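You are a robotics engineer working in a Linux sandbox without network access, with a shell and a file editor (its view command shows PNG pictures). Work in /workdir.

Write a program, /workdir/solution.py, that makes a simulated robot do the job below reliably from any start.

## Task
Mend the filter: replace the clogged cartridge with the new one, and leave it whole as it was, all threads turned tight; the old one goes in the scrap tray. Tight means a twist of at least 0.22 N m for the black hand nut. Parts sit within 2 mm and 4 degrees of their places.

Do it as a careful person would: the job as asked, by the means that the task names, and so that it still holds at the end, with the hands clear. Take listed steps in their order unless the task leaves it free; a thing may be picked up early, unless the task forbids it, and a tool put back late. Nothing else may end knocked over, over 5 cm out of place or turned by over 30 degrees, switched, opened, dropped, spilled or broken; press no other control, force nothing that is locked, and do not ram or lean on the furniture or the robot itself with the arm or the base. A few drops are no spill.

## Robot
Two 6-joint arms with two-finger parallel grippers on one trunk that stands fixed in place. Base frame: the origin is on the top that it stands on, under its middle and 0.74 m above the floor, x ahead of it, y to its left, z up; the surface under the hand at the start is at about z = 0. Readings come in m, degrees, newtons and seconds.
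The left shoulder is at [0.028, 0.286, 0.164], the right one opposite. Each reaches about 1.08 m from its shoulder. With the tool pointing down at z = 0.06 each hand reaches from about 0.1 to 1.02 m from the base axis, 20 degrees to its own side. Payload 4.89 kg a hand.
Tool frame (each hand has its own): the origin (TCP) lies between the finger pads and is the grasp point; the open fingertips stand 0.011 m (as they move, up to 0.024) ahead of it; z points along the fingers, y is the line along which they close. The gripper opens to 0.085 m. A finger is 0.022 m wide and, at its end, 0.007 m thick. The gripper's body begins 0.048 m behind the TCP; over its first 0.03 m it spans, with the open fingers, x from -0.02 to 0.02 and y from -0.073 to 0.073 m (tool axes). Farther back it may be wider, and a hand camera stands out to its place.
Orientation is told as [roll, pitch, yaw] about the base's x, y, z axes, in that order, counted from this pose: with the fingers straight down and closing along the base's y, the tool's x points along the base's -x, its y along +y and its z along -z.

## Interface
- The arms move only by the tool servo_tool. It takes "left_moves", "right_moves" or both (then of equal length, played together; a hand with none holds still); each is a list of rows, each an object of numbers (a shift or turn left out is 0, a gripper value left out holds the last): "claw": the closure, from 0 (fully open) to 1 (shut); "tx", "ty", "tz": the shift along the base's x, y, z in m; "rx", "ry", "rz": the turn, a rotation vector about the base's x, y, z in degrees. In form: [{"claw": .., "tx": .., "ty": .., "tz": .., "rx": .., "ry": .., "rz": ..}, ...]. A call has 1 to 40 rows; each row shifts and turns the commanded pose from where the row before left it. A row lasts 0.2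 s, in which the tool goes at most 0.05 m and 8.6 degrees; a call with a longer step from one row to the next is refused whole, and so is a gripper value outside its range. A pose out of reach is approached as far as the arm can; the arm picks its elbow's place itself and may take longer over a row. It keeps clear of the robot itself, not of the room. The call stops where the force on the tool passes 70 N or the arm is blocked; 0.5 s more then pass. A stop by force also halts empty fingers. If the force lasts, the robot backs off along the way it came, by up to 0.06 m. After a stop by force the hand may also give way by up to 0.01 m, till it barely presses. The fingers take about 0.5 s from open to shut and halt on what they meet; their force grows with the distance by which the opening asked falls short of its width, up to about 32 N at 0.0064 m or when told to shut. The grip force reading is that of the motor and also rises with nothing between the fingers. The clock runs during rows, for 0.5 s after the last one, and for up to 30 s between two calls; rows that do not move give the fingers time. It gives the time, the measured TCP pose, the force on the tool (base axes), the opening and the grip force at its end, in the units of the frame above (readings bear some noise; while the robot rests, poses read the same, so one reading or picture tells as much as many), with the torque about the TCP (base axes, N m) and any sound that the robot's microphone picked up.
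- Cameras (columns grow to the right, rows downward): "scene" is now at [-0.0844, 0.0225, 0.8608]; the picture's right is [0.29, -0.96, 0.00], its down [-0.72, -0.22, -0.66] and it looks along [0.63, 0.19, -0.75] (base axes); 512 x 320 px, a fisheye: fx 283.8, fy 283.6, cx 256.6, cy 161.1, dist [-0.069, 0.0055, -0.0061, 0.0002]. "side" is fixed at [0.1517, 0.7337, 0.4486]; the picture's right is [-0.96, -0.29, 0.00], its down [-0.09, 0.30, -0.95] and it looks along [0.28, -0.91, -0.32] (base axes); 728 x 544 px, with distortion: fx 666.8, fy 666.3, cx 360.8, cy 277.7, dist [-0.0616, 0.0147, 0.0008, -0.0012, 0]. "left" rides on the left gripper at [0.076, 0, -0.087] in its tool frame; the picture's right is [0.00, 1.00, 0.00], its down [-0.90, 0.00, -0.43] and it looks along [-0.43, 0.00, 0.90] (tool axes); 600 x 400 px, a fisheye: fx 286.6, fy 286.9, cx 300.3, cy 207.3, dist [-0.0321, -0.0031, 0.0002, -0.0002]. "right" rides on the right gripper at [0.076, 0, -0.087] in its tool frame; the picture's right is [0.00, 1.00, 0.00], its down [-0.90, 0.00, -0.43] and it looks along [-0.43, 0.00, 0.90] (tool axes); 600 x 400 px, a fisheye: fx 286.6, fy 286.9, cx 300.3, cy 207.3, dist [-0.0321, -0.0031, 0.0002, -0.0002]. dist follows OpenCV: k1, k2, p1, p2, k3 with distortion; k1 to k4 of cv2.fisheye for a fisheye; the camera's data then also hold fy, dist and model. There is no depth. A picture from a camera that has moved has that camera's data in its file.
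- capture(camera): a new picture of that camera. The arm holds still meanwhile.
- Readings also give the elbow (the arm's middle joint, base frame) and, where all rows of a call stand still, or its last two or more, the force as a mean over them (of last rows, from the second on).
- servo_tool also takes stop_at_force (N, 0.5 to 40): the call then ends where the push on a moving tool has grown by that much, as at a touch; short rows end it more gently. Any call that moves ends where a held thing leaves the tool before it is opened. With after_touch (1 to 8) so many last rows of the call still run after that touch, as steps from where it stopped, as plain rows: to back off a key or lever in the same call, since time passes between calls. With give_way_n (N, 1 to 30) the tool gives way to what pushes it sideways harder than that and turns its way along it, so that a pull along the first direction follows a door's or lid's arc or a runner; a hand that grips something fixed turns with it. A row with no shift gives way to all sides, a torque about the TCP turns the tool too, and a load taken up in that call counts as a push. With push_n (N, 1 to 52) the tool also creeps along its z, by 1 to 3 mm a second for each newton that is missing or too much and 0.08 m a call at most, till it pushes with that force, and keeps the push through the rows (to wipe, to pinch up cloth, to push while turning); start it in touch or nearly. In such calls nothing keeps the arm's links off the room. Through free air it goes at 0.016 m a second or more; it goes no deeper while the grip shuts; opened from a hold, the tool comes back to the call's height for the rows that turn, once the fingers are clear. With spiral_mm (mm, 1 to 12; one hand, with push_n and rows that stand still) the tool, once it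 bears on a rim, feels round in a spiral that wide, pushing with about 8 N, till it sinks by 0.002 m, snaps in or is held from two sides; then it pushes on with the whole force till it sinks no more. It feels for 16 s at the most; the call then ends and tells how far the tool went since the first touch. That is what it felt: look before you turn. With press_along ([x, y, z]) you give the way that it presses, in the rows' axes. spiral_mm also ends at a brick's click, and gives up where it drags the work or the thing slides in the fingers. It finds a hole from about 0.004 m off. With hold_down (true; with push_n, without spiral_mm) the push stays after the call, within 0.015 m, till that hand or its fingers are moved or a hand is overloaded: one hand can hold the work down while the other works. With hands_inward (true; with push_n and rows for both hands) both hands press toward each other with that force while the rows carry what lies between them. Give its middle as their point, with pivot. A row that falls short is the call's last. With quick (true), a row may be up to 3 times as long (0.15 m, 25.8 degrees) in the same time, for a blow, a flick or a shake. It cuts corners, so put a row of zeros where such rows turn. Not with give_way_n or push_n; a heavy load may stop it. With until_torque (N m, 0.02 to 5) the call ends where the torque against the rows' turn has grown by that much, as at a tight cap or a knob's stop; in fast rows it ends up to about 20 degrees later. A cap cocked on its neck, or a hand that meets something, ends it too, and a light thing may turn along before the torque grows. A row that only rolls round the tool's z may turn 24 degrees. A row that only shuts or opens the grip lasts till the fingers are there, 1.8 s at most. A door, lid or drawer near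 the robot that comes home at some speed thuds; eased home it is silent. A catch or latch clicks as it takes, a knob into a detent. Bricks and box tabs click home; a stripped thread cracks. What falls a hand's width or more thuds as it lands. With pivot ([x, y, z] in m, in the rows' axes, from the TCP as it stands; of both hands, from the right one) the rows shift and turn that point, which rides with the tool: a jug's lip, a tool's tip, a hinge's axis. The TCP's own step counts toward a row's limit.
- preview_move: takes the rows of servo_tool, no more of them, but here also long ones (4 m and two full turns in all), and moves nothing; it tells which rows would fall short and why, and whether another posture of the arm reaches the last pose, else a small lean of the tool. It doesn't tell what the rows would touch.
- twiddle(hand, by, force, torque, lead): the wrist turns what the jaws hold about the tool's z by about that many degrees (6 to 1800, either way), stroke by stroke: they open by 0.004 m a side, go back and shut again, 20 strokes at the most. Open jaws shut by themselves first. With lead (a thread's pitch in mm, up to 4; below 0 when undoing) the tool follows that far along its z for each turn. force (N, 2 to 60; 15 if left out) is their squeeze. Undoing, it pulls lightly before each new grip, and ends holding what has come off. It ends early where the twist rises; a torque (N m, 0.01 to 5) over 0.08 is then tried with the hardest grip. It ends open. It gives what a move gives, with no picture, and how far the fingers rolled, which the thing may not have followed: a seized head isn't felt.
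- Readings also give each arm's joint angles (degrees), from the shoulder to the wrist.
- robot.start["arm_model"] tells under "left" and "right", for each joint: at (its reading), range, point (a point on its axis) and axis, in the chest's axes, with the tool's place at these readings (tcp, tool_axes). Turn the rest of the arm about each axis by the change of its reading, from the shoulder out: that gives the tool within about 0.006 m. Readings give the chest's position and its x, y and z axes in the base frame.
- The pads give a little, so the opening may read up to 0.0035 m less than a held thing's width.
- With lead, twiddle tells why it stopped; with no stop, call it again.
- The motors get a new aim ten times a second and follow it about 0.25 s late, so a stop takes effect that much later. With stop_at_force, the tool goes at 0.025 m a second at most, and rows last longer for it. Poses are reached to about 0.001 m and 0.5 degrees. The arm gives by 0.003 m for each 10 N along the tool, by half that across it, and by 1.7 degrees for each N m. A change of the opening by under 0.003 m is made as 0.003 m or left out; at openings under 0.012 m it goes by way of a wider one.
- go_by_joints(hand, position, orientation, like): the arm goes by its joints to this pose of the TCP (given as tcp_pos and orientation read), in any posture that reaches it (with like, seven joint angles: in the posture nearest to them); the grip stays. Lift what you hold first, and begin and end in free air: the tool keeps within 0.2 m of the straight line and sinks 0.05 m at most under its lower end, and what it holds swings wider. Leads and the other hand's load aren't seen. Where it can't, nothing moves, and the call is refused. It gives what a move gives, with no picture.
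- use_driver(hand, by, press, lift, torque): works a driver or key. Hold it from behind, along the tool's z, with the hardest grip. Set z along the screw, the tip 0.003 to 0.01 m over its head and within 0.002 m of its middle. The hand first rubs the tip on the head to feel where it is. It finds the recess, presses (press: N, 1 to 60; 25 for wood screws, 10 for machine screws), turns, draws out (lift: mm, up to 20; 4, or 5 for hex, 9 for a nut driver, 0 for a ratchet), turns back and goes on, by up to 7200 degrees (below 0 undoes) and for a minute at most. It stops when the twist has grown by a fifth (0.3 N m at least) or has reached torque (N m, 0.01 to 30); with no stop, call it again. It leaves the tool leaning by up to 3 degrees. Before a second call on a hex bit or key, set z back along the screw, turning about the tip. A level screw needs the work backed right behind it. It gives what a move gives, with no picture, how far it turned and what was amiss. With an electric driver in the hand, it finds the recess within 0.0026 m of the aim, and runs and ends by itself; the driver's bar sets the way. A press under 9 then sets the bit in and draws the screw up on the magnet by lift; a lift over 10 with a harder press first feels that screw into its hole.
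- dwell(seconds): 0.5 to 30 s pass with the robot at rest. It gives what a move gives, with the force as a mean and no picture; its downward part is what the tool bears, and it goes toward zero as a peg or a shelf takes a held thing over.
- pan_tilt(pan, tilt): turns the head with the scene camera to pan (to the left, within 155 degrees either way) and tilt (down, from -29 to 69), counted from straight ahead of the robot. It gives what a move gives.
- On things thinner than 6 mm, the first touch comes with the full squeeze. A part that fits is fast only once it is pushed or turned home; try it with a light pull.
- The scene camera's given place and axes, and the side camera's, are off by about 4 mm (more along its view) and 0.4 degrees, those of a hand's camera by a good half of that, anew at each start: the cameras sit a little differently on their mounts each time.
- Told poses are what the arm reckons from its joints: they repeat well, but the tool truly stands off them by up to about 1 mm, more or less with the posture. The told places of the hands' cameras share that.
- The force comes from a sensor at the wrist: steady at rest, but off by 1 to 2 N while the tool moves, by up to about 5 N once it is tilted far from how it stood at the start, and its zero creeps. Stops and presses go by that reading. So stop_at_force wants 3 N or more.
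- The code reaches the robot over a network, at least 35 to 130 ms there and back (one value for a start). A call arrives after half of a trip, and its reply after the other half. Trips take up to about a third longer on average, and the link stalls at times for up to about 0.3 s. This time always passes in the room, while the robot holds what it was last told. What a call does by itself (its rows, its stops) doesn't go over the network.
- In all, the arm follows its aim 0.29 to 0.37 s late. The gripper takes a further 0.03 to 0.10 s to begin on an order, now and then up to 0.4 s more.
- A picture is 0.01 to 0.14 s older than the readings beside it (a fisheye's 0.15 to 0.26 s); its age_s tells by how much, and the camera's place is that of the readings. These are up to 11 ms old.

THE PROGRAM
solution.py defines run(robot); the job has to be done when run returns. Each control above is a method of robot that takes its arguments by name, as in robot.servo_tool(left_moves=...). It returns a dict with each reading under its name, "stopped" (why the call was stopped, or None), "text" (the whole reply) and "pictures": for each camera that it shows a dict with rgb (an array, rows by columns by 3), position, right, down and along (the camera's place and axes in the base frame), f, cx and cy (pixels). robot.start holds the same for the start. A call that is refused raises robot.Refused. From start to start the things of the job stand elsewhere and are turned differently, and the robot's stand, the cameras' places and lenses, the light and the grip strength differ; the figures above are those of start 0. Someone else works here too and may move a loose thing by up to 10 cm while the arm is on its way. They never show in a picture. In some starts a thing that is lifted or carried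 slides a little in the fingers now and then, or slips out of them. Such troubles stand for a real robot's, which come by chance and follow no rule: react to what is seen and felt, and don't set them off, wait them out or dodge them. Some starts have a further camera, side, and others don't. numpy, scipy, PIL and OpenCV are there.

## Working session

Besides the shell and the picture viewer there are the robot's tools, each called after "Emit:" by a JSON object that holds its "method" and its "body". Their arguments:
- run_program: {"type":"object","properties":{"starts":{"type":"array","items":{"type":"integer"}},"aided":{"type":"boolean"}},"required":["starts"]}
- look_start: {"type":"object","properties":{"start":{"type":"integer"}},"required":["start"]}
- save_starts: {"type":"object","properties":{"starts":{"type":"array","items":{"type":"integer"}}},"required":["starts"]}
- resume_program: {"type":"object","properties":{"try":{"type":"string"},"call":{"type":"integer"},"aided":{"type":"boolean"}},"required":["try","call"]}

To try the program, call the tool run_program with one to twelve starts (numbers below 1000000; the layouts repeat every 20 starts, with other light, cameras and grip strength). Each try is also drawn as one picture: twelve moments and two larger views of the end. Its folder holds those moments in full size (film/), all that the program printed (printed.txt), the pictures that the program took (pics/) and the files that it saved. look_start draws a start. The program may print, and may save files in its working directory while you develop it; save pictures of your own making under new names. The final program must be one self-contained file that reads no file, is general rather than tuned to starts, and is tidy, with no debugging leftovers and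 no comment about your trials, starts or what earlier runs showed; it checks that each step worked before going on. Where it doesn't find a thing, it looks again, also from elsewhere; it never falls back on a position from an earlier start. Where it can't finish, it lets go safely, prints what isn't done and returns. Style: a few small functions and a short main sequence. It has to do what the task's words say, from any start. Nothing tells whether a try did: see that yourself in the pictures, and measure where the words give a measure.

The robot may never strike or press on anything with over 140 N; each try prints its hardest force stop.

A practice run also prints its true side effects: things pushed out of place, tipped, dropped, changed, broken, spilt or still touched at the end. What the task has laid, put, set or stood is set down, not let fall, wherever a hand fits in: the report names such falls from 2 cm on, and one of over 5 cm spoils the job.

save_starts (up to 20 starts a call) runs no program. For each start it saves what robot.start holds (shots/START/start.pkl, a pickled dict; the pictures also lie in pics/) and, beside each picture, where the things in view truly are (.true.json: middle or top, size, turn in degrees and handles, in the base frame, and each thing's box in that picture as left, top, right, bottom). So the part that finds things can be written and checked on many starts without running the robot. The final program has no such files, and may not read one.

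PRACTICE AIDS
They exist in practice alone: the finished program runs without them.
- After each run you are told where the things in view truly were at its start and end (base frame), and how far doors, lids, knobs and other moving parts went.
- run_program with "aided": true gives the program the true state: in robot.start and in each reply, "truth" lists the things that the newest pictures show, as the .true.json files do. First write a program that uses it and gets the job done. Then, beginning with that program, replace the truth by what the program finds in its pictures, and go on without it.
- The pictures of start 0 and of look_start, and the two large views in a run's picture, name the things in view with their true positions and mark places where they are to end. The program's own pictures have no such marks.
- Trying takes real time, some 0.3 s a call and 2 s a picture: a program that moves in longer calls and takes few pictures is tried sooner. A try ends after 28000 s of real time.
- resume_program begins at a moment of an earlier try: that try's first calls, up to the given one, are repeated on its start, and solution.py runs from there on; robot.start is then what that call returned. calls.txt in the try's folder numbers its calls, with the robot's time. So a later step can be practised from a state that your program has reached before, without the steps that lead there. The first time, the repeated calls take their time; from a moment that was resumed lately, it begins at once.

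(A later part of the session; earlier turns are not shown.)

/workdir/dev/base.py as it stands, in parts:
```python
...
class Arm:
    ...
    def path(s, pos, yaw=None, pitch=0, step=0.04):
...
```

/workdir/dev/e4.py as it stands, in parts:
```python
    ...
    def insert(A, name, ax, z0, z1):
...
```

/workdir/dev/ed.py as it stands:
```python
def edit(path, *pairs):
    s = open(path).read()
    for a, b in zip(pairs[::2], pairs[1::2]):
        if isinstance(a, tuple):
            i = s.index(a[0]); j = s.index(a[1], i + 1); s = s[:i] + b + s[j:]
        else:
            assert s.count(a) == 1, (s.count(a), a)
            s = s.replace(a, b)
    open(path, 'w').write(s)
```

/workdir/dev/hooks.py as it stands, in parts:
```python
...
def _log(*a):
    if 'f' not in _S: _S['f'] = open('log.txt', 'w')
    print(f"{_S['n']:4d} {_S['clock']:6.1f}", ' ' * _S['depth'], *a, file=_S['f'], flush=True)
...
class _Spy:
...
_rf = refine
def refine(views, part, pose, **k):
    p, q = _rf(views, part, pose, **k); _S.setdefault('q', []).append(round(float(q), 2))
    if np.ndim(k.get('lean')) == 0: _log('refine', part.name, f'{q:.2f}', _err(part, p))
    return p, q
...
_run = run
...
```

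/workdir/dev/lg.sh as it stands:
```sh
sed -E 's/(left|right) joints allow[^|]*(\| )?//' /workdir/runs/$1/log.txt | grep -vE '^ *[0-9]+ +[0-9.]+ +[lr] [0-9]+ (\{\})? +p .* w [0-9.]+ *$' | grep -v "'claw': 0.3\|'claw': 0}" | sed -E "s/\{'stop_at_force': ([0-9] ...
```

Emit:
{"method": "run_program", "body": {"starts": [21,22,24,25,27,28,30,31,33,36,39,52], "aided": true}}

```text
start 21: the program crashed; ended at 227 s after 118 calls; force stops 0; side effects: filter nut is still touched; picture: runs/009_start21/film.png
truly, at the start (base frame, m): water filter head middle [0.356, -0.036, 0.076], turned -138.0 degrees; new cartridge middle [0.271, 0.211, 0.057], turned -55.0 degrees; clear filter bell middle [0.356, -0.036, 0.083], turned -138.0 degrees; black hand nut middle [0.356, -0.036, 0.144], turned -138.0 degrees; clogged cartridge middle [0.356, -0.036, 0.079], turned -138.0 degrees; scrap tray top [0.312, -0.25, 0.003], turned -110.0 degrees; water filter leaflet middle [0.568, 0.058, 0.133], turned -91.0 degrees; scrap tray middle [0.312, -0.25, 0.015], turned -110.0 degrees; small green board middle [0.313, 0.219, 0.005], turned -89.0 degrees
truly, at the end (base frame, m): water filter head middle [0.356, -0.035, 0.076], turned -138.0 degrees; new cartridge middle [0.271, 0.211, 0.057], turned -55.0 degrees; clear filter bell middle [0.356, -0.035, 0.083], turned -138.0 degrees; black hand nut middle [0.2, 0.019, 0.039], turned -162.0 degrees; clogged cartridge middle [0.356, -0.035, 0.079], turned -138.0 degrees; scrap tray top [0.312, -0.25, 0.003], turned -110.0 degrees; small green board middle [0.313, 0.219, 0.005], turned -89.0 degrees; scrap tray middle [0.312, -0.25, 0.015], turned -110.0 degrees; water filter leaflet middle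 [0.568, 0.058, 0.133], turned -91.0 degrees
Traceback (most recent call last):
  File "solution.py", line 932, in run
    def run(robot): _run(_Spy(robot)); _log('END')
                    ~~~~^^^^^^^^^^^^^
  File "solution.py", line 851, in run
    while steps and mender.persist(*steps[0][1:]):
                    ~~~~~~~~~~~~~~^^^^^^^^^^^^^^^
  File "solution.py", line 821, in persist
    step(*part)
    ~~~~^^^^^^^
  File "solution.py", line 893, in f
    try: return g(self, *a, **k)
                ~^^^^^^^^^^^^^^^
  File "solution.py", line 772, in remove
    self.set_down(part, self.bench.free_spots())
    ~~~~~~~~~~~~~^^^^^^^^^^^^^^^^^^^^^^^^^^^^^^^
  File "solution.py", line 893, in f
    try: return g(self, *a, **k)
                ~^^^^^^^^^^^^^^^
  File "solution.py", line 661, in set_down
    arm.check_hold()
    ~~~~~~~~~~~~~~^^
  File "solution.py", line 921, in _check
    h = self.hold; _S['q'] = []; r = _ch(self, *a); R = attitude(self.stance)
                                     ~~~^^^^^^^^^^
  File "solution.py", line 490, in check_hold
    seen, share = refine(views, self.load, pose, (0.003, 0.001, 0.003), 0.001, frame)
                  ~~~~~~^^^^^^^^^^^^^^^^^^^^^^^^^^^^^^^^^^^^^^^^^^^^^^^^^^^^^^^^^^^^^
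TypeError: refine() takes 3 positional arguments but 6 were given

start 22: the program crashed; ended at 214 s after 115 calls; force stops 0; side effects: filter nut is still touched; picture: runs/009_start22/film.png
truly, at the start (base frame, m): water filter head middle [0.236, -0.066, 0.076], turned -61.0 degrees; new cartridge middle [0.373, 0.081, 0.057], turned 47.0 degrees; clear filter bell middle [0.236, -0.066, 0.083], turned -61.0 degrees; black hand nut middle [0.236, -0.066, 0.144], turned -61.0 degrees; clogged cartridge middle [0.236, -0.066, 0.079], turned -61.0 degrees; scrap tray top [0.371, -0.302, 0.003], turned -63.0 degrees; water filter leaflet middle [0.614, 0.093, 0.133], turned -94.0 degrees; scrap tray middle [0.371, -0.302, 0.015], turned -63.0 degrees; small green board middle [0.34, 0.16, 0.005], turned -90.0 degrees; tall coffee glass middle [0.485, -0.67, 0.066], turned -90.0 degrees
truly, at the end (base frame, m): water filter head middle [0.236, -0.066, 0.076], turned -61.0 degrees; new cartridge middle [0.373, 0.081, 0.057], turned 47.0 degrees; clear filter bell middle [0.237, -0.066, 0.083], turned -61.0 degrees; black hand nut middle [0.4, -0.022, 0.039], turned -83.0 degrees; clogged cartridge middle [0.237, -0.066, 0.079], turned -61.0 degrees; scrap tray top [0.371, -0.302, 0.003], turned -63.0 degrees; small green board middle [0.34, 0.16, 0.005], turned -90.0 degrees; water filter leaflet middle [0.614, 0.093, 0.133], turned -94.0 degrees; scrap tray middle [0.371, -0.302, 0.015], turned -63.0 degrees
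Traceback (most recent call last):
  File "solution.py", line 932, in run
    def run(robot): _run(_Spy(robot)); _log('END')
                    ~~~~^^^^^^^^^^^^^
  File "solution.py", line 851, in run
    while steps and mender.persist(*steps[0][1:]):
                    ~~~~~~~~~~~~~~^^^^^^^^^^^^^^^
  File "solution.py", line 821, in persist
    step(*part)
    ~~~~^^^^^^^
  File "solution.py", line 893, in f
    try: return g(self, *a, **k)
                ~^^^^^^^^^^^^^^^
  File "solution.py", line 772, in remove
    self.set_down(part, self.bench.free_spots())
    ~~~~~~~~~~~~~^^^^^^^^^^^^^^^^^^^^^^^^^^^^^^^
  File "solution.py", line 893, in f
    try: return g(self, *a, **k)
                ~^^^^^^^^^^^^^^^
  File "solution.py", line 661, in set_down
    arm.check_hold()
    ~~~~~~~~~~~~~~^^
  File "solution.py", line 921, in _check
    h = self.hold; _S['q'] = []; r = _ch(self, *a); R = attitude(self.stance)
                                     ~~~^^^^^^^^^^
  File "solution.py", line 490, in check_hold
    seen, share = refine(views, self.load, pose, (0.003, 0.001, 0.003), 0.001, frame)
                  ~~~~~~^^^^^^^^^^^^^^^^^^^^^^^^^^^^^^^^^^^^^^^^^^^^^^^^^^^^^^^^^^^^^
TypeError: refine() takes 3 positional arguments but 6 were given

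start 24: the program crashed; ended at 238 s after 122 calls; force stops 0; side effects: filter nut is still touched; picture: runs/009_start24/film.png
truly, at the start (base frame, m): water filter head middle [0.208, -0.032, 0.076], turned -111.0 degrees; new cartridge middle [0.215, 0.195, 0.057], turned 139.0 degrees; clear filter bell middle [0.208, -0.032, 0.083], turned -111.0 degrees; black hand nut middle [0.208, -0.032, 0.144], turned -111.0 degrees; clogged cartridge middle [0.208, -0.032, 0.079], turned -111.0 degrees; scrap tray top [0.286, -0.22, 0.003], turned -103.0 degrees; water filter leaflet middle [0.551, 0.04, 0.133], turned -85.0 degrees; small green board middle [0.284, 0.218, 0.005], turned -75.0 degrees; tall coffee glass middle [0.435, -0.62, 0.066], turned -90.0 degrees
truly, at the end (base frame, m): water filter head middle [0.208, -0.031, 0.076], turned -111.0 degrees; new cartridge middle [0.215, 0.195, 0.057], turned 139.0 degrees; clear filter bell middle [0.208, -0.031, 0.083], turned -111.0 degrees; black hand nut middle [0.36, 0.04, 0.039], turned 116.0 degrees; clogged cartridge middle [0.208, -0.031, 0.079], turned -111.0 degrees; scrap tray top [0.286, -0.22, 0.003], turned -103.0 degrees; water filter leaflet middle [0.551, 0.04, 0.133], turned -85.0 degrees; small green board middle [0.284, 0.218, 0.005], turned -75.0 degrees; scrap tray middle [0.286, -0.22, 0.015], turned -103.0 degrees
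Traceback (most recent call last):
  File "solution.py", line 932, in run
    def run(robot): _run(_Spy(robot)); _log('END')
                    ~~~~^^^^^^^^^^^^^
  File "solution.py", line 851, in run
    while steps and mender.persist(*steps[0][1:]):
                    ~~~~~~~~~~~~~~^^^^^^^^^^^^^^^
  File "solution.py", line 821, in persist
    step(*part)
    ~~~~^^^^^^^
  File "solution.py", line 893, in f
    try: return g(self, *a, **k)
                ~^^^^^^^^^^^^^^^
  File "solution.py", line 772, in remove
    self.set_down(part, self.bench.free_spots())
    ~~~~~~~~~~~~~^^^^^^^^^^^^^^^^^^^^^^^^^^^^^^^
  File "solution.py", line 893, in f
    try: return g(self, *a, **k)
                ~^^^^^^^^^^^^^^^
  File "solution.py", line 661, in set_down
    arm.check_hold()
    ~~~~~~~~~~~~~~^^
  File "solution.py", line 921, in _check
    h = self.hold; _S['q'] = []; r = _ch(self, *a); R = attitude(self.stance)
                                     ~~~^^^^^^^^^^
  File "solution.py", line 490, in check_hold
    seen, share = refine(views, self.load, pose, (0.003, 0.001, 0.003), 0.001, frame)
                  ~~~~~~^^^^^^^^^^^^^^^^^^^^^^^^^^^^^^^^^^^^^^^^^^^^^^^^^^^^^^^^^^^^^
TypeError: refine() takes 3 positional arguments but 6 were given

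start 25: the program ran to its end; ended at 313 s after 180 calls; force stops 0; side effects: none; picture: runs/009_start25/film.png
truly, at the start (base frame, m): water filter head middle [0.332, 0.096, 0.076], turned -83.0 degrees; new cartridge middle [0.141, 0.197, 0.021], turned -12.0 degrees; clear filter bell middle [0.332, 0.096, 0.083], turned -83.0 degrees; black hand nut middle [0.332, 0.096, 0.144], turned -83.0 degrees; clogged cartridge middle [0.332, 0.096, 0.079], turned -83.0 degrees; scrap tray top [0.345, -0.083, 0.003], turned -95.0 degrees; water filter leaflet middle [0.608, 0.137, 0.133], turned -92.0 degrees; small green board middle [0.34, 0.31, 0.005], turned -90.0 degrees; scrap tray middle [0.345, -0.083, 0.015], turned -95.0 degrees
truly, at the end (base frame, m): water filter head middle [0.332, 0.096, 0.076], turned -83.0 degrees; new cartridge middle [0.141, 0.197, 0.021], turned -12.0 degrees; clear filter bell middle [0.332, 0.096, 0.083], turned -83.0 degrees; black hand nut middle [0.332, 0.096, 0.144], turned -83.0 degrees; clogged cartridge middle [0.332, 0.096, 0.079], turned -83.0 degrees; scrap tray top [0.345, -0.083, 0.003], turned -95.0 degrees; tall coffee glass middle [0.485, -0.52, 0.066], turned -90.0 degrees; glass holder middle [0.39, -0.497, 0.035], turned -90.0 degrees; blue saucer middle [0.27, -0.5, 0.018], turned -90.0 degrees; white serving board middle [0.365, -0.5, 0.005], turned -90.0 degrees
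Setback: the left hand fell short of its aim.
Setback: the left hand fell short of its aim.
Setback: the left hand fell short of its aim.
Setback: the left hand fell short of its aim.
Setback: the left hand fell short of its aim.
Setback: the left hand fell short of its aim.
Not done: find the filter; take the nut off; take the bell off; put the clogged cartridge in the scrap tray; fit the new cartridge; put the bell back; screw the nut tight; make sure that the clogged cartridge is still in the tray.

start 27: the program crashed; ended at 232 s after 121 calls; force stops 0; side effects: filter nut is still touched; picture: runs/009_start27/film.png
truly, at the start (base frame, m): water filter head middle [0.404, 0.003, 0.076], turned -107.0 degrees; new cartridge middle [0.39, 0.173, 0.057], turned 77.0 degrees; clear filter bell middle [0.404, 0.003, 0.083], turned -107.0 degrees; black hand nut middle [0.404, 0.003, 0.144], turned -107.0 degrees; clogged cartridge middle [0.404, 0.003, 0.079], turned -107.0 degrees; scrap tray top [0.338, -0.225, 0.003], turned -74.0 degrees; water filter leaflet middle [0.619, 0.046, 0.133], turned -88.0 degrees; small green board middle [0.346, 0.213, 0.005], turned -97.0 degrees; tall coffee glass middle [0.485, -0.62, 0.066], turned -90.0 degrees; scrap tray middle [0.338, -0.225, 0.015], turned -74.0 degrees
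truly, at the end (base frame, m): water filter head middle [0.404, 0.003, 0.076], turned -107.0 degrees; new cartridge middle [0.39, 0.173, 0.057], turned 77.0 degrees; clear filter bell middle [0.404, 0.002, 0.083], turned -107.0 degrees; black hand nut middle [0.24, 0.001, 0.042], turned -135.0 degrees; clogged cartridge middle [0.404, 0.002, 0.079], turned -107.0 degrees; scrap tray top [0.338, -0.225, 0.003], turned -74.0 degrees; small green board middle [0.346, 0.213, 0.005], turned -97.0 degrees; scrap tray middle [0.338, -0.225, 0.015], turned -74.0 degrees; water filter leaflet middle [0.619, 0.046, 0.133], turned -88.0 degrees
Traceback (most recent call last):
  File "solution.py", line 932, in run
    def run(robot): _run(_Spy(robot)); _log('END')
                    ~~~~^^^^^^^^^^^^^
  File "solution.py", line 851, in run
    while steps and mender.persist(*steps[0][1:]):
                    ~~~~~~~~~~~~~~^^^^^^^^^^^^^^^
  File "solution.py", line 821, in persist
    step(*part)
    ~~~~^^^^^^^
  File "solution.py", line 893, in f
    try: return g(self, *a, **k)
                ~^^^^^^^^^^^^^^^
  File "solution.py", line 772, in remove
    self.set_down(part, self.bench.free_spots())
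    ~~~~~~~~~~~~~^^^^^^^^^^^^^^^^^^^^^^^^^^^^^^^
  File "solution.py", line 893, in f
    try: return g(self, *a, **k)
                ~^^^^^^^^^^^^^^^
  File "solution.py", line 661, in set_down
    arm.check_hold()
    ~~~~~~~~~~~~~~^^
  File "solution.py", line 921, in _check
    h = self.hold; _S['q'] = []; r = _ch(self, *a); R = attitude(self.stance)
                                     ~~~^^^^^^^^^^
  File "solution.py", line 490, in check_hold
    seen, share = refine(views, self.load, pose, (0.003, 0.001, 0.003), 0.001, frame)
                  ~~~~~~^^^^^^^^^^^^^^^^^^^^^^^^^^^^^^^^^^^^^^^^^^^^^^^^^^^^^^^^^^^^^
TypeError: refine() takes 3 positional arguments but 6 were given

start 28: the program crashed; ended at 232 s after 121 calls; force stops 0; side effects: filter nut is still touched; picture: runs/009_start28/film.png
truly, at the start (base frame, m): water filter head middle [0.411, 0.025, 0.076], turned -123.0 degrees; new cartridge middle [0.248, 0.099, 0.021], turned -4.0 degrees; clear filter bell middle [0.411, 0.025, 0.083], turned -123.0 degrees; black hand nut middle [0.411, 0.025, 0.144], turned -123.0 degrees; clogged cartridge middle [0.411, 0.025, 0.079], turned -123.0 degrees; scrap tray top [0.37, -0.205, 0.003], turned -107.0 degrees; water filter leaflet middle [0.618, 0.138, 0.133], turned -92.0 degrees; scrap tray middle [0.37, -0.205, 0.015], turned -107.0 degrees; small green board middle [0.337, 0.252, 0.005], turned -96.0 degrees
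truly, at the end (base frame, m): water filter head middle [0.411, 0.025, 0.076], turned -123.0 degrees; new cartridge middle [0.248, 0.099, 0.021], turned -4.0 degrees; clear filter bell middle [0.411, 0.025, 0.083], turned -123.0 degrees; black hand nut middle [0.26, -0.039, 0.039], turned -179.0 degrees; clogged cartridge middle [0.411, 0.025, 0.079], turned -123.0 degrees; scrap tray top [0.37, -0.205, 0.003], turned -107.0 degrees; scrap tray middle [0.37, -0.205, 0.015], turned -107.0 degrees; small green board middle [0.337, 0.252, 0.005], turned -96.0 degrees; water filter leaflet middle [0.618, 0.138, 0.133], turned -92.0 degrees; tall coffee glass middle [0.485, -0.57, 0.066], turned -90.0 degrees
Traceback (most recent call last):
  File "solution.py", line 932, in run
    def run(robot): _run(_Spy(robot)); _log('END')
                    ~~~~^^^^^^^^^^^^^
  File "solution.py", line 851, in run
    while steps and mender.persist(*steps[0][1:]):
                    ~~~~~~~~~~~~~~^^^^^^^^^^^^^^^
  File "solution.py", line 821, in persist
    step(*part)
    ~~~~^^^^^^^
  File "solution.py", line 893, in f
    try: return g(self, *a, **k)
                ~^^^^^^^^^^^^^^^
  File "solution.py", line 772, in remove
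    self.set_down(part, self.bench.free_spots())
    ~~~~~~~~~~~~~^^^^^^^^^^^^^^^^^^^^^^^^^^^^^^^
  File "solution.py", line 893, in f
    try: return g(self, *a, **k)
                ~^^^^^^^^^^^^^^^
  File "solution.py", line 661, in set_down
    arm.check_hold()
    ~~~~~~~~~~~~~~^^
  File "solution.py", line 921, in _check
    h = self.hold; _S['q'] = []; r = _ch(self, *a); R = attitude(self.stance)
                                     ~~~^^^^^^^^^^
  File "solution.py", line 490, in check_hold
    seen, share = refine(views, self.load, pose, (0.003, 0.001, 0.003), 0.001, frame)
                  ~~~~~~^^^^^^^^^^^^^^^^^^^^^^^^^^^^^^^^^^^^^^^^^^^^^^^^^^^^^^^^^^^^^
TypeError: refine() takes 3 positional arguments but 6 were given

start 30: the program ran to its end; ended at 408 s after 216 calls; force stops 0; side effects: none; picture: runs/009_start30/film.png
truly, at the start (base frame, m): water filter head middle [0.395, 0.056, 0.076], turned -62.0 degrees; new cartridge middle [0.205, 0.255, 0.02], turned -91.0 degrees; clear filter bell middle [0.395, 0.056, 0.083], turned -62.0 degrees; black hand nut middle [0.395, 0.056, 0.144], turned -62.0 degrees; clogged cartridge middle [0.395, 0.056, 0.079], turned -62.0 degrees; scrap tray top [0.349, -0.196, 0.003], turned -102.0 degrees; water filter leaflet middle [0.6, 0.156, 0.133], turned -88.0 degrees; scrap tray middle [0.349, -0.196, 0.015], turned -102.0 degrees; small green board middle [0.365, 0.266, 0.005], turned -90.0 degrees
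truly, at the end (base frame, m): water filter head middle [0.395, 0.056, 0.076], turned -62.0 degrees; new cartridge middle [0.205, 0.255, 0.02], turned -91.0 degrees; clear filter bell middle [0.395, 0.056, 0.083], turned -62.0 degrees; black hand nut middle [0.395, 0.056, 0.144], turned -62.0 degrees; clogged cartridge middle [0.395, 0.056, 0.079], turned -62.0 degrees; scrap tray top [0.349, -0.196, 0.003], turned -102.0 degrees; small green board middle [0.365, 0.266, 0.005], turned -90.0 degrees; water filter leaflet middle [0.6, 0.156, 0.133], turned -88.0 degrees
Setback: the left hand fell short of its aim.
Setback: the left hand fell short of its aim.
Setback: the left hand fell short of its aim.
Setback: the left hand fell short of its aim.
Setback: the new cartridge is nowhere to be seen within reach.
Setback: the right hand fell short of its aim.
Not done: find the filter; take the nut off; take the bell off; put the clogged cartridge in the scrap tray; fit the new cartridge; put the bell back; screw the nut tight; make sure that the clogged cartridge is still in the tray.

start 31: the program crashed; ended at 223 s after 119 calls; force stops 0; side effects: filter nut is still touched; picture: runs/009_start31/film.png
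truly, at the start (base frame, m): water filter head middle [0.352, 0.073, 0.076], turned -73.0 degrees; new cartridge middle [0.289, 0.292, 0.057], turned 24.0 degrees; clear filter bell middle [0.352, 0.073, 0.083], turned -73.0 degrees; black hand nut middle [0.352, 0.073, 0.144], turned -73.0 degrees; clogged cartridge middle [0.352, 0.073, 0.079], turned -73.0 degrees; scrap tray top [0.327, -0.144, 0.003], turned -112.0 degrees; water filter leaflet middle [0.544, 0.189, 0.133], turned -89.0 degrees; scrap tray middle [0.327, -0.144, 0.015], turned -112.0 degrees
truly, at the end (base frame, m): water filter head middle [0.352, 0.073, 0.076], turned -73.0 degrees; new cartridge middle [0.289, 0.292, 0.057], turned 24.0 degrees; clear filter bell middle [0.352, 0.073, 0.083], turned -73.0 degrees; black hand nut middle [0.201, 0.0, 0.04], turned -127.0 degrees; clogged cartridge middle [0.352, 0.073, 0.079], turned -73.0 degrees; scrap tray top [0.327, -0.144, 0.003], turned -112.0 degrees; scrap tray middle [0.327, -0.144, 0.015], turned -112.0 degrees; small green board middle [0.291, 0.33, 0.005], turned -107.0 degrees; water filter leaflet middle [0.544, 0.189, 0.133], turned -89.0 degrees; tall coffee glass middle [0.435, -0.52, 0.066], turned -90.0 degrees
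truly, parts that move: cake box back wall turns from 90 (shut) to 0 (open) degrees: -0 at the start, -0 to -0 on the way, -0 at the end; cake box right back ear turns from 90 (shut) to 0 (open) degrees: 0 at the start, 0 to 0 on the way, 0 at the end; cake box left back ear turns from 90 (shut) to 0 (open) degrees: 0 at the start, 0 to 0 on the way, 0 at the end; cake box lid turns from 90 (shut) to 0 (open) degrees: 0 at the start, 0 to 0 on the way, 0 at the end; cake box right lid wing turns from 90 (shut) to 0 (open) degrees: 0 at the start, 0 to 0 on the way, 0 at the end; cake box left lid wing turns from 90 (shut) to 0 (open) degrees: 0 at the start, 0 to 0 on the way, 0 at the end
Traceback (most recent call last):
  File "solution.py", line 932, in run
    def run(robot): _run(_Spy(robot)); _log('END')
                    ~~~~^^^^^^^^^^^^^
  File "solution.py", line 851, in run
    while steps and mender.persist(*steps[0][1:]):
                    ~~~~~~~~~~~~~~^^^^^^^^^^^^^^^
  File "solution.py", line 821, in persist
    step(*part)
    ~~~~^^^^^^^
  File "solution.py", line 893, in f
    try: return g(self, *a, **k)
                ~^^^^^^^^^^^^^^^
  File "solution.py", line 772, in remove
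    self.set_down(part, self.bench.free_spots())
    ~~~~~~~~~~~~~^^^^^^^^^^^^^^^^^^^^^^^^^^^^^^^
  File "solution.py", line 893, in f
    try: return g(self, *a, **k)
                ~^^^^^^^^^^^^^^^
  File "solution.py", line 661, in set_down
    arm.check_hold()
    ~~~~~~~~~~~~~~^^
  File "solution.py", line 921, in _check
    h = self.hold; _S['q'] = []; r = _ch(self, *a); R = attitude(self.stance)
                                     ~~~^^^^^^^^^^
  File "solution.py", line 490, in check_hold
    seen, share = refine(views, self.load, pose, (0.003, 0.001, 0.003), 0.001, frame)
                  ~~~~~~^^^^^^^^^^^^^^^^^^^^^^^^^^^^^^^^^^^^^^^^^^^^^^^^^^^^^^^^^^^^^
TypeError: refine() takes 3 positional arguments but 6 were given

start 33: the program crashed; ended at 224 s after 118 calls; force stops 0; side effects: filter nut is still touched; picture: runs/009_start33/film.png
truly, at the start (base frame, m): water filter head middle [0.19, 0.033, 0.076], turned -96.0 degrees; new cartridge middle [0.371, 0.191, 0.057], turned 32.0 degrees; clear filter bell middle [0.19, 0.033, 0.083], turned -96.0 degrees; black hand nut middle [0.19, 0.033, 0.144], turned -96.0 degrees; clogged cartridge middle [0.19, 0.033, 0.079], turned -96.0 degrees; scrap tray top [0.333, -0.181, 0.003], turned -103.0 degrees; scrap tray middle [0.333, -0.181, 0.015], turned -103.0 degrees; water filter leaflet middle [0.559, 0.087, 0.133], turned -86.0 degrees
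truly, at the end (base frame, m): water filter head middle [0.191, 0.033, 0.076], turned -96.0 degrees; new cartridge middle [0.371, 0.191, 0.057], turned 32.0 degrees; clear filter bell middle [0.191, 0.034, 0.083], turned -96.0 degrees; black hand nut middle [0.361, -0.001, 0.039], turned -121.0 degrees; clogged cartridge middle [0.191, 0.034, 0.079], turned -96.0 degrees; scrap tray top [0.333, -0.181, 0.003], turned -103.0 degrees; scrap tray middle [0.333, -0.181, 0.015], turned -103.0 degrees; water filter leaflet middle [0.559, 0.087, 0.133], turned -86.0 degrees; small green board middle [0.314, 0.277, 0.005], turned -94.0 degrees; tall coffee glass middle [0.435, -0.57, 0.066], turned -90.0 degrees
Traceback (most recent call last):
  File "solution.py", line 932, in run
    def run(robot): _run(_Spy(robot)); _log('END')
                    ~~~~^^^^^^^^^^^^^
  File "solution.py", line 851, in run
    while steps and mender.persist(*steps[0][1:]):
                    ~~~~~~~~~~~~~~^^^^^^^^^^^^^^^
  File "solution.py", line 821, in persist
    step(*part)
    ~~~~^^^^^^^
  File "solution.py", line 893, in f
    try: return g(self, *a, **k)
                ~^^^^^^^^^^^^^^^
  File "solution.py", line 772, in remove
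    self.set_down(part, self.bench.free_spots())
    ~~~~~~~~~~~~~^^^^^^^^^^^^^^^^^^^^^^^^^^^^^^^
  File "solution.py", line 893, in f
    try: return g(self, *a, **k)
                ~^^^^^^^^^^^^^^^
  File "solution.py", line 661, in set_down
    arm.check_hold()
    ~~~~~~~~~~~~~~^^
  File "solution.py", line 921, in _check
    h = self.hold; _S['q'] = []; r = _ch(self, *a); R = attitude(self.stance)
                                     ~~~^^^^^^^^^^
  File "solution.py", line 490, in check_hold
    seen, share = refine(views, self.load, pose, (0.003, 0.001, 0.003), 0.001, frame)
                  ~~~~~~^^^^^^^^^^^^^^^^^^^^^^^^^^^^^^^^^^^^^^^^^^^^^^^^^^^^^^^^^^^^^
TypeError: refine() takes 3 positional arguments but 6 were given

start 36: the program crashed; ended at 224 s after 116 calls; force stops 0; side effects: filter nut is still touched; picture: runs/009_start36/film.png
truly, at the start (base frame, m): water filter head middle [0.334, 0.105, 0.076], turned -59.0 degrees; new cartridge middle [0.329, 0.267, 0.057], turned 68.0 degrees; clear filter bell middle [0.334, 0.105, 0.083], turned -59.0 degrees; black hand nut middle [0.334, 0.105, 0.144], turned -59.0 degrees; clogged cartridge middle [0.334, 0.105, 0.079], turned -59.0 degrees; scrap tray top [0.333, -0.152, 0.003], turned -102.0 degrees; water filter leaflet middle [0.555, 0.097, 0.133], turned -93.0 degrees; scrap tray middle [0.333, -0.152, 0.015], turned -102.0 degrees
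truly, at the end (base frame, m): water filter head middle [0.334, 0.105, 0.076], turned -59.0 degrees; new cartridge middle [0.329, 0.267, 0.057], turned 68.0 degrees; clear filter bell middle [0.334, 0.105, 0.083], turned -59.0 degrees; black hand nut middle [0.2, 0.001, 0.04], turned -103.0 degrees; clogged cartridge middle [0.334, 0.105, 0.079], turned -59.0 degrees; scrap tray top [0.333, -0.152, 0.003], turned -102.0 degrees; scrap tray middle [0.333, -0.152, 0.015], turned -102.0 degrees; small green board middle [0.29, 0.293, 0.005], turned -90.0 degrees; water filter leaflet middle [0.555, 0.097, 0.133], turned -93.0 degrees; tall coffee glass middle [0.435, -0.52, 0.066], turned -90.0 degrees
Traceback (most recent call last):
  File "solution.py", line 932, in run
    def run(robot): _run(_Spy(robot)); _log('END')
                    ~~~~^^^^^^^^^^^^^
  File "solution.py", line 851, in run
    while steps and mender.persist(*steps[0][1:]):
                    ~~~~~~~~~~~~~~^^^^^^^^^^^^^^^
  File "solution.py", line 821, in persist
    step(*part)
    ~~~~^^^^^^^
  File "solution.py", line 893, in f
    try: return g(self, *a, **k)
                ~^^^^^^^^^^^^^^^
  File "solution.py", line 772, in remove
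    self.set_down(part, self.bench.free_spots())
    ~~~~~~~~~~~~~^^^^^^^^^^^^^^^^^^^^^^^^^^^^^^^
  File "solution.py", line 893, in f
    try: return g(self, *a, **k)
                ~^^^^^^^^^^^^^^^
  File "solution.py", line 661, in set_down
    arm.check_hold()
    ~~~~~~~~~~~~~~^^
  File "solution.py", line 921, in _check
    h = self.hold; _S['q'] = []; r = _ch(self, *a); R = attitude(self.stance)
                                     ~~~^^^^^^^^^^
  File "solution.py", line 490, in check_hold
    seen, share = refine(views, self.load, pose, (0.003, 0.001, 0.003), 0.001, frame)
                  ~~~~~~^^^^^^^^^^^^^^^^^^^^^^^^^^^^^^^^^^^^^^^^^^^^^^^^^^^^^^^^^^^^^
TypeError: refine() takes 3 positional arguments but 6 were given

start 39: the program crashed; ended at 219 s after 118 calls; force stops 0; side effects: filter nut is still touched; picture: runs/009_start39/film.png
truly, at the start (base frame, m): water filter head middle [0.239, 0.051, 0.076], turned -109.0 degrees; new cartridge middle [0.397, 0.263, 0.057], turned -119.0 degrees; clear filter bell middle [0.239, 0.051, 0.083], turned -109.0 degrees; black hand nut middle [0.239, 0.051, 0.144], turned -109.0 degrees; clogged cartridge middle [0.239, 0.051, 0.079], turned -109.0 degrees; scrap tray top [0.369, -0.19, 0.003], turned -83.0 degrees; water filter leaflet middle [0.61, 0.182, 0.133], turned -90.0 degrees; small green board middle [0.385, 0.274, 0.005], turned -92.0 degrees; scrap tray middle [0.369, -0.19, 0.015], turned -83.0 degrees
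truly, at the end (base frame, m): water filter head middle [0.239, 0.051, 0.076], turned -109.0 degrees; new cartridge middle [0.397, 0.263, 0.057], turned -119.0 degrees; clear filter bell middle [0.239, 0.051, 0.083], turned -109.0 degrees; black hand nut middle [0.4, 0.001, 0.04], turned -137.0 degrees; clogged cartridge middle [0.239, 0.051, 0.079], turned -109.0 degrees; scrap tray top [0.369, -0.19, 0.003], turned -83.0 degrees; scrap tray middle [0.369, -0.19, 0.015], turned -83.0 degrees; water filter leaflet middle [0.61, 0.182, 0.133], turned -90.0 degrees; small green board middle [0.385, 0.274, 0.005], turned -92.0 degrees; tall coffee glass middle [0.485, -0.57, 0.066], turned -90.0 degrees
Traceback (most recent call last):
  File "solution.py", line 932, in run
    def run(robot): _run(_Spy(robot)); _log('END')
                    ~~~~^^^^^^^^^^^^^
  File "solution.py", line 851, in run
    while steps and mender.persist(*steps[0][1:]):
                    ~~~~~~~~~~~~~~^^^^^^^^^^^^^^^
  File "solution.py", line 821, in persist
    step(*part)
    ~~~~^^^^^^^
  File "solution.py", line 893, in f
    try: return g(self, *a, **k)
                ~^^^^^^^^^^^^^^^
  File "solution.py", line 772, in remove
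    self.set_down(part, self.bench.free_spots())
    ~~~~~~~~~~~~~^^^^^^^^^^^^^^^^^^^^^^^^^^^^^^^
  File "solution.py", line 893, in f
    try: return g(self, *a, **k)
                ~^^^^^^^^^^^^^^^
  File "solution.py", line 661, in set_down
    arm.check_hold()
    ~~~~~~~~~~~~~~^^
  File "solution.py", line 921, in _check
    h = self.hold; _S['q'] = []; r = _ch(self, *a); R = attitude(self.stance)
                                     ~~~^^^^^^^^^^
  File "solution.py", line 490, in check_hold
    seen, share = refine(views, self.load, pose, (0.003, 0.001, 0.003), 0.001, frame)
                  ~~~~~~^^^^^^^^^^^^^^^^^^^^^^^^^^^^^^^^^^^^^^^^^^^^^^^^^^^^^^^^^^^^^
TypeError: refine() takes 3 positional arguments but 6 were given

start 52: the program crashed; ended at 217 s after 118 calls; force stops 0; side effects: filter nut is still touched; picture: runs/009_start52/film.png
truly, at the start (base frame, m): water filter head middle [0.35, -0.048, 0.076], turned -111.0 degrees; new cartridge middle [0.241, 0.215, 0.057], turned -167.0 degrees; clear filter bell middle [0.35, -0.048, 0.083], turned -111.0 degrees; black hand nut middle [0.35, -0.048, 0.144], turned -111.0 degrees; clogged cartridge middle [0.35, -0.048, 0.079], turned -111.0 degrees; scrap tray top [0.317, -0.247, 0.003], turned -82.0 degrees; water filter leaflet middle [0.553, 0.056, 0.133], turned -86.0 degrees; small green board middle [0.319, 0.228, 0.005], turned -104.0 degrees; scrap tray middle [0.317, -0.247, 0.015], turned -82.0 degrees
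truly, at the end (base frame, m): water filter head middle [0.35, -0.048, 0.076], turned -111.0 degrees; new cartridge middle [0.241, 0.215, 0.057], turned -167.0 degrees; clear filter bell middle [0.35, -0.048, 0.083], turned -111.0 degrees; black hand nut middle [0.22, 0.06, 0.042], turned -137.0 degrees; clogged cartridge middle [0.35, -0.048, 0.079], turned -111.0 degrees; scrap tray top [0.317, -0.247, 0.003], turned -82.0 degrees; small green board middle [0.319, 0.228, 0.005], turned -104.0 degrees; water filter leaflet middle [0.553, 0.056, 0.133], turned -86.0 degrees; scrap tray middle [0.317, -0.247, 0.015], turned -82.0 degrees; wash arm hub middle [0.55, -0.03, -0.128], turned -90.0 degrees
Traceback (most recent call last):
  File "solution.py", line 932, in run
    def run(robot): _run(_Spy(robot)); _log('END')
                    ~~~~^^^^^^^^^^^^^
  File "solution.py", line 851, in run
    while steps and mender.persist(*steps[0][1:]):
                    ~~~~~~~~~~~~~~^^^^^^^^^^^^^^^
  File "solution.py", line 821, in persist
    step(*part)
    ~~~~^^^^^^^
  File "solution.py", line 893, in f
    try: return g(self, *a, **k)
                ~^^^^^^^^^^^^^^^
  File "solution.py", line 772, in remove
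    self.set_down(part, self.bench.free_spots())
    ~~~~~~~~~~~~~^^^^^^^^^^^^^^^^^^^^^^^^^^^^^^^
  File "solution.py", line 893, in f
    try: return g(self, *a, **k)
                ~^^^^^^^^^^^^^^^
  File "solution.py", line 661, in set_down
    arm.check_hold()
    ~~~~~~~~~~~~~~^^
  File "solution.py", line 921, in _check
    h = self.hold; _S['q'] = []; r = _ch(self, *a); R = attitude(self.stance)
                                     ~~~^^^^^^^^^^
  File "solution.py", line 490, in check_hold
    seen, share = refine(views, self.load, pose, (0.003, 0.001, 0.003), 0.001, frame)
                  ~~~~~~^^^^^^^^^^^^^^^^^^^^^^^^^^^^^^^^^^^^^^^^^^^^^^^^^^^^^^^^^^^^^
TypeError: refine() takes 3 positional arguments but 6 were given
```

```bash
cd /workdir && python3 - <<'EOF'
import sys; sys.path.insert(0,'dev')
from ed import edit
edit('dev/hooks.py',"def refine(views, part, pose, **k):\n    p, q = _rf(views, part, pose, **k)","def refine(views, part, pose, *a, **k):\n    p, q = _rf(views, part, pose, *a, **k)",
"def run(robot): _run(_Spy(robot)); _log('END')","""def run(robot):
    try: _run(_Spy(robot)); _log('END')
    except Exception as e: _log(traceback.format_exc()); print('CRASH', repr(e))""")
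EOF
sh dev/lg.sh 009_start25 | sed -n '/over_part new/,$p' | grep -v "match new cartridge 0.[0-4]" | head -14;  sh dev/lg.sh 009_start30 | sed -n '/over_part new/,$p' | grep -E "!!|preview|saf" | head -24
```

```text
 55 86.3 > over_part new cartridge
 55 86.3 > survey
 61 95.3 match new cartridge 0.86 [140.4 195.2 21.7] ax (77, 0) ERR [-0.6 -1.8 0.7] tilt 90
 61 95.3 match new cartridge 0.87 [139.2 195.5 21.9] ax (79, 0) ERR [-1.8 -1.5 0.9] tilt 90
 61 95.3 match new cartridge 0.79 [143.6 194.5 21.5] ax (73, 0) ERR [ 2.6 -2.5 0.5] tilt 90
 61 95.3 search new cartridge 5 4.2s
 61 95.3 > change_arms
 62 105.2 > change_arms
 63 106.9 > change_arms
 64 108.5 > change_arms
 65 110.2 > change_arms
 66 111.9 > change_arms
 67 113.5 > survey
 73 122.1 match new cartridge 0.75 [243.4 71.0 20.2] ax (7, 0) ERR [ 102.4 -126.0 -0.8] tilt 90
 93 172.6 !! Trouble('the left hand fell short of its aim') [ 346.2 -313.9 382.1 -0.3 0.1 0.1] 
 95 174.4 !! Trouble('the left hand fell short of its aim') [ 345.8 -313.3 385.3 -0.6 -0.1 0.1] 
 97 176.2 !! Trouble('the left hand fell short of its aim') [ 345.3 -312.4 388.3 -0.8 -0.2 0.1] 
 99 178.8 !! Trouble('the left hand fell short of its aim') [ 345.1 -312.1 391.8 -1.0 -0.3 0.1] 
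 101 180.6 !! Trouble('the left hand fell short of its aim') [ 345.0 -310.6 395.1 -1.1 -0.3 0.1] 
 103 182.3 !! Trouble('the left hand fell short of its aim') [ 344.2 -309.2 397.5 -1.2 -0.4 0.1] 
 105 184.9 !! Trouble('the left hand fell short of its aim') [ 343.8 -308.5 401.6 -1.5 -0.6 0.1] 
 107 186.7 !! Trouble('the left hand fell short of its aim') [ 343.4 -307.6 404.8 -1.7 -0.7 0.1] 
 109 188.5 !! Trouble('the left hand fell short of its aim') [ 343.4 -306.0 407.2 -1.8 -0.7 0.1] 
 111 191.1 !! Trouble('the left hand fell short of its aim') [ 343.0 -305.1 412.2 -2.2 -0.9 0.1] 
 113 192.9 !! Trouble('the left hand fell short of its aim') [ 341.7 -303.6 414.9 -2.2 -1.0 0.1] 
 115 194.7 !! Trouble('the left hand fell short of its aim') [ 341.3 -302.4 418.7 -2.4 -1.1 0.1] 
 152 275.8 preview: left hand would fall short: row 10, 11, 12, 13, 14, 15, 16, 17, 18, 19 (row 10: joint 3 at its end (1 is at th
 153 275.8 preview: left hand would fall short: row 12, 13, 14, 15, 16, 17, 18, 19, 20, 21 (row 12: joint 3 at its end (1 is at th
 154 275.8 preview: left hand would fall short: row 10, 11, 12, 13, 14, 15, 16, 17, 18 (row 10: joint 3 at its end (1 is at the sh
 158 288.7 r 13 saf6 p [ 293.7 -536.4 133.0] [-0.2, 0.0, 171.5] F [-0.5, 0.9, 0.1] T [-0.11, -0.09, 0.0] w 0.0851 
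 172 319.2 !! Trouble('the new cartridge is nowhere to be seen within reach') [ 549.4 -359.7 420.6 -0.3 -0.3 -9.1] 
 201 385.1 r 13 saf6 p [ 239.2 -637.2 134.7] [0.0, 0.2, 171.1] F [-0.5, 0.7, 0.9] T [-0.11, -0.07, 0.0] w 0.0851 
 210 403.1 !! Trouble('the right hand fell short of its aim') [345.3 315.5 382.2 0.5 -0.2 -0.3] 
 212 404.9 !! Trouble('the right hand fell short of its aim') [345.6 314.6 385.3 0.7 -0.3 -0.4] 
 214 406.6 !! Trouble('the right hand fell short of its aim') [345.2 313.1 388.9 0.8 -0.4 -0.3] 
```

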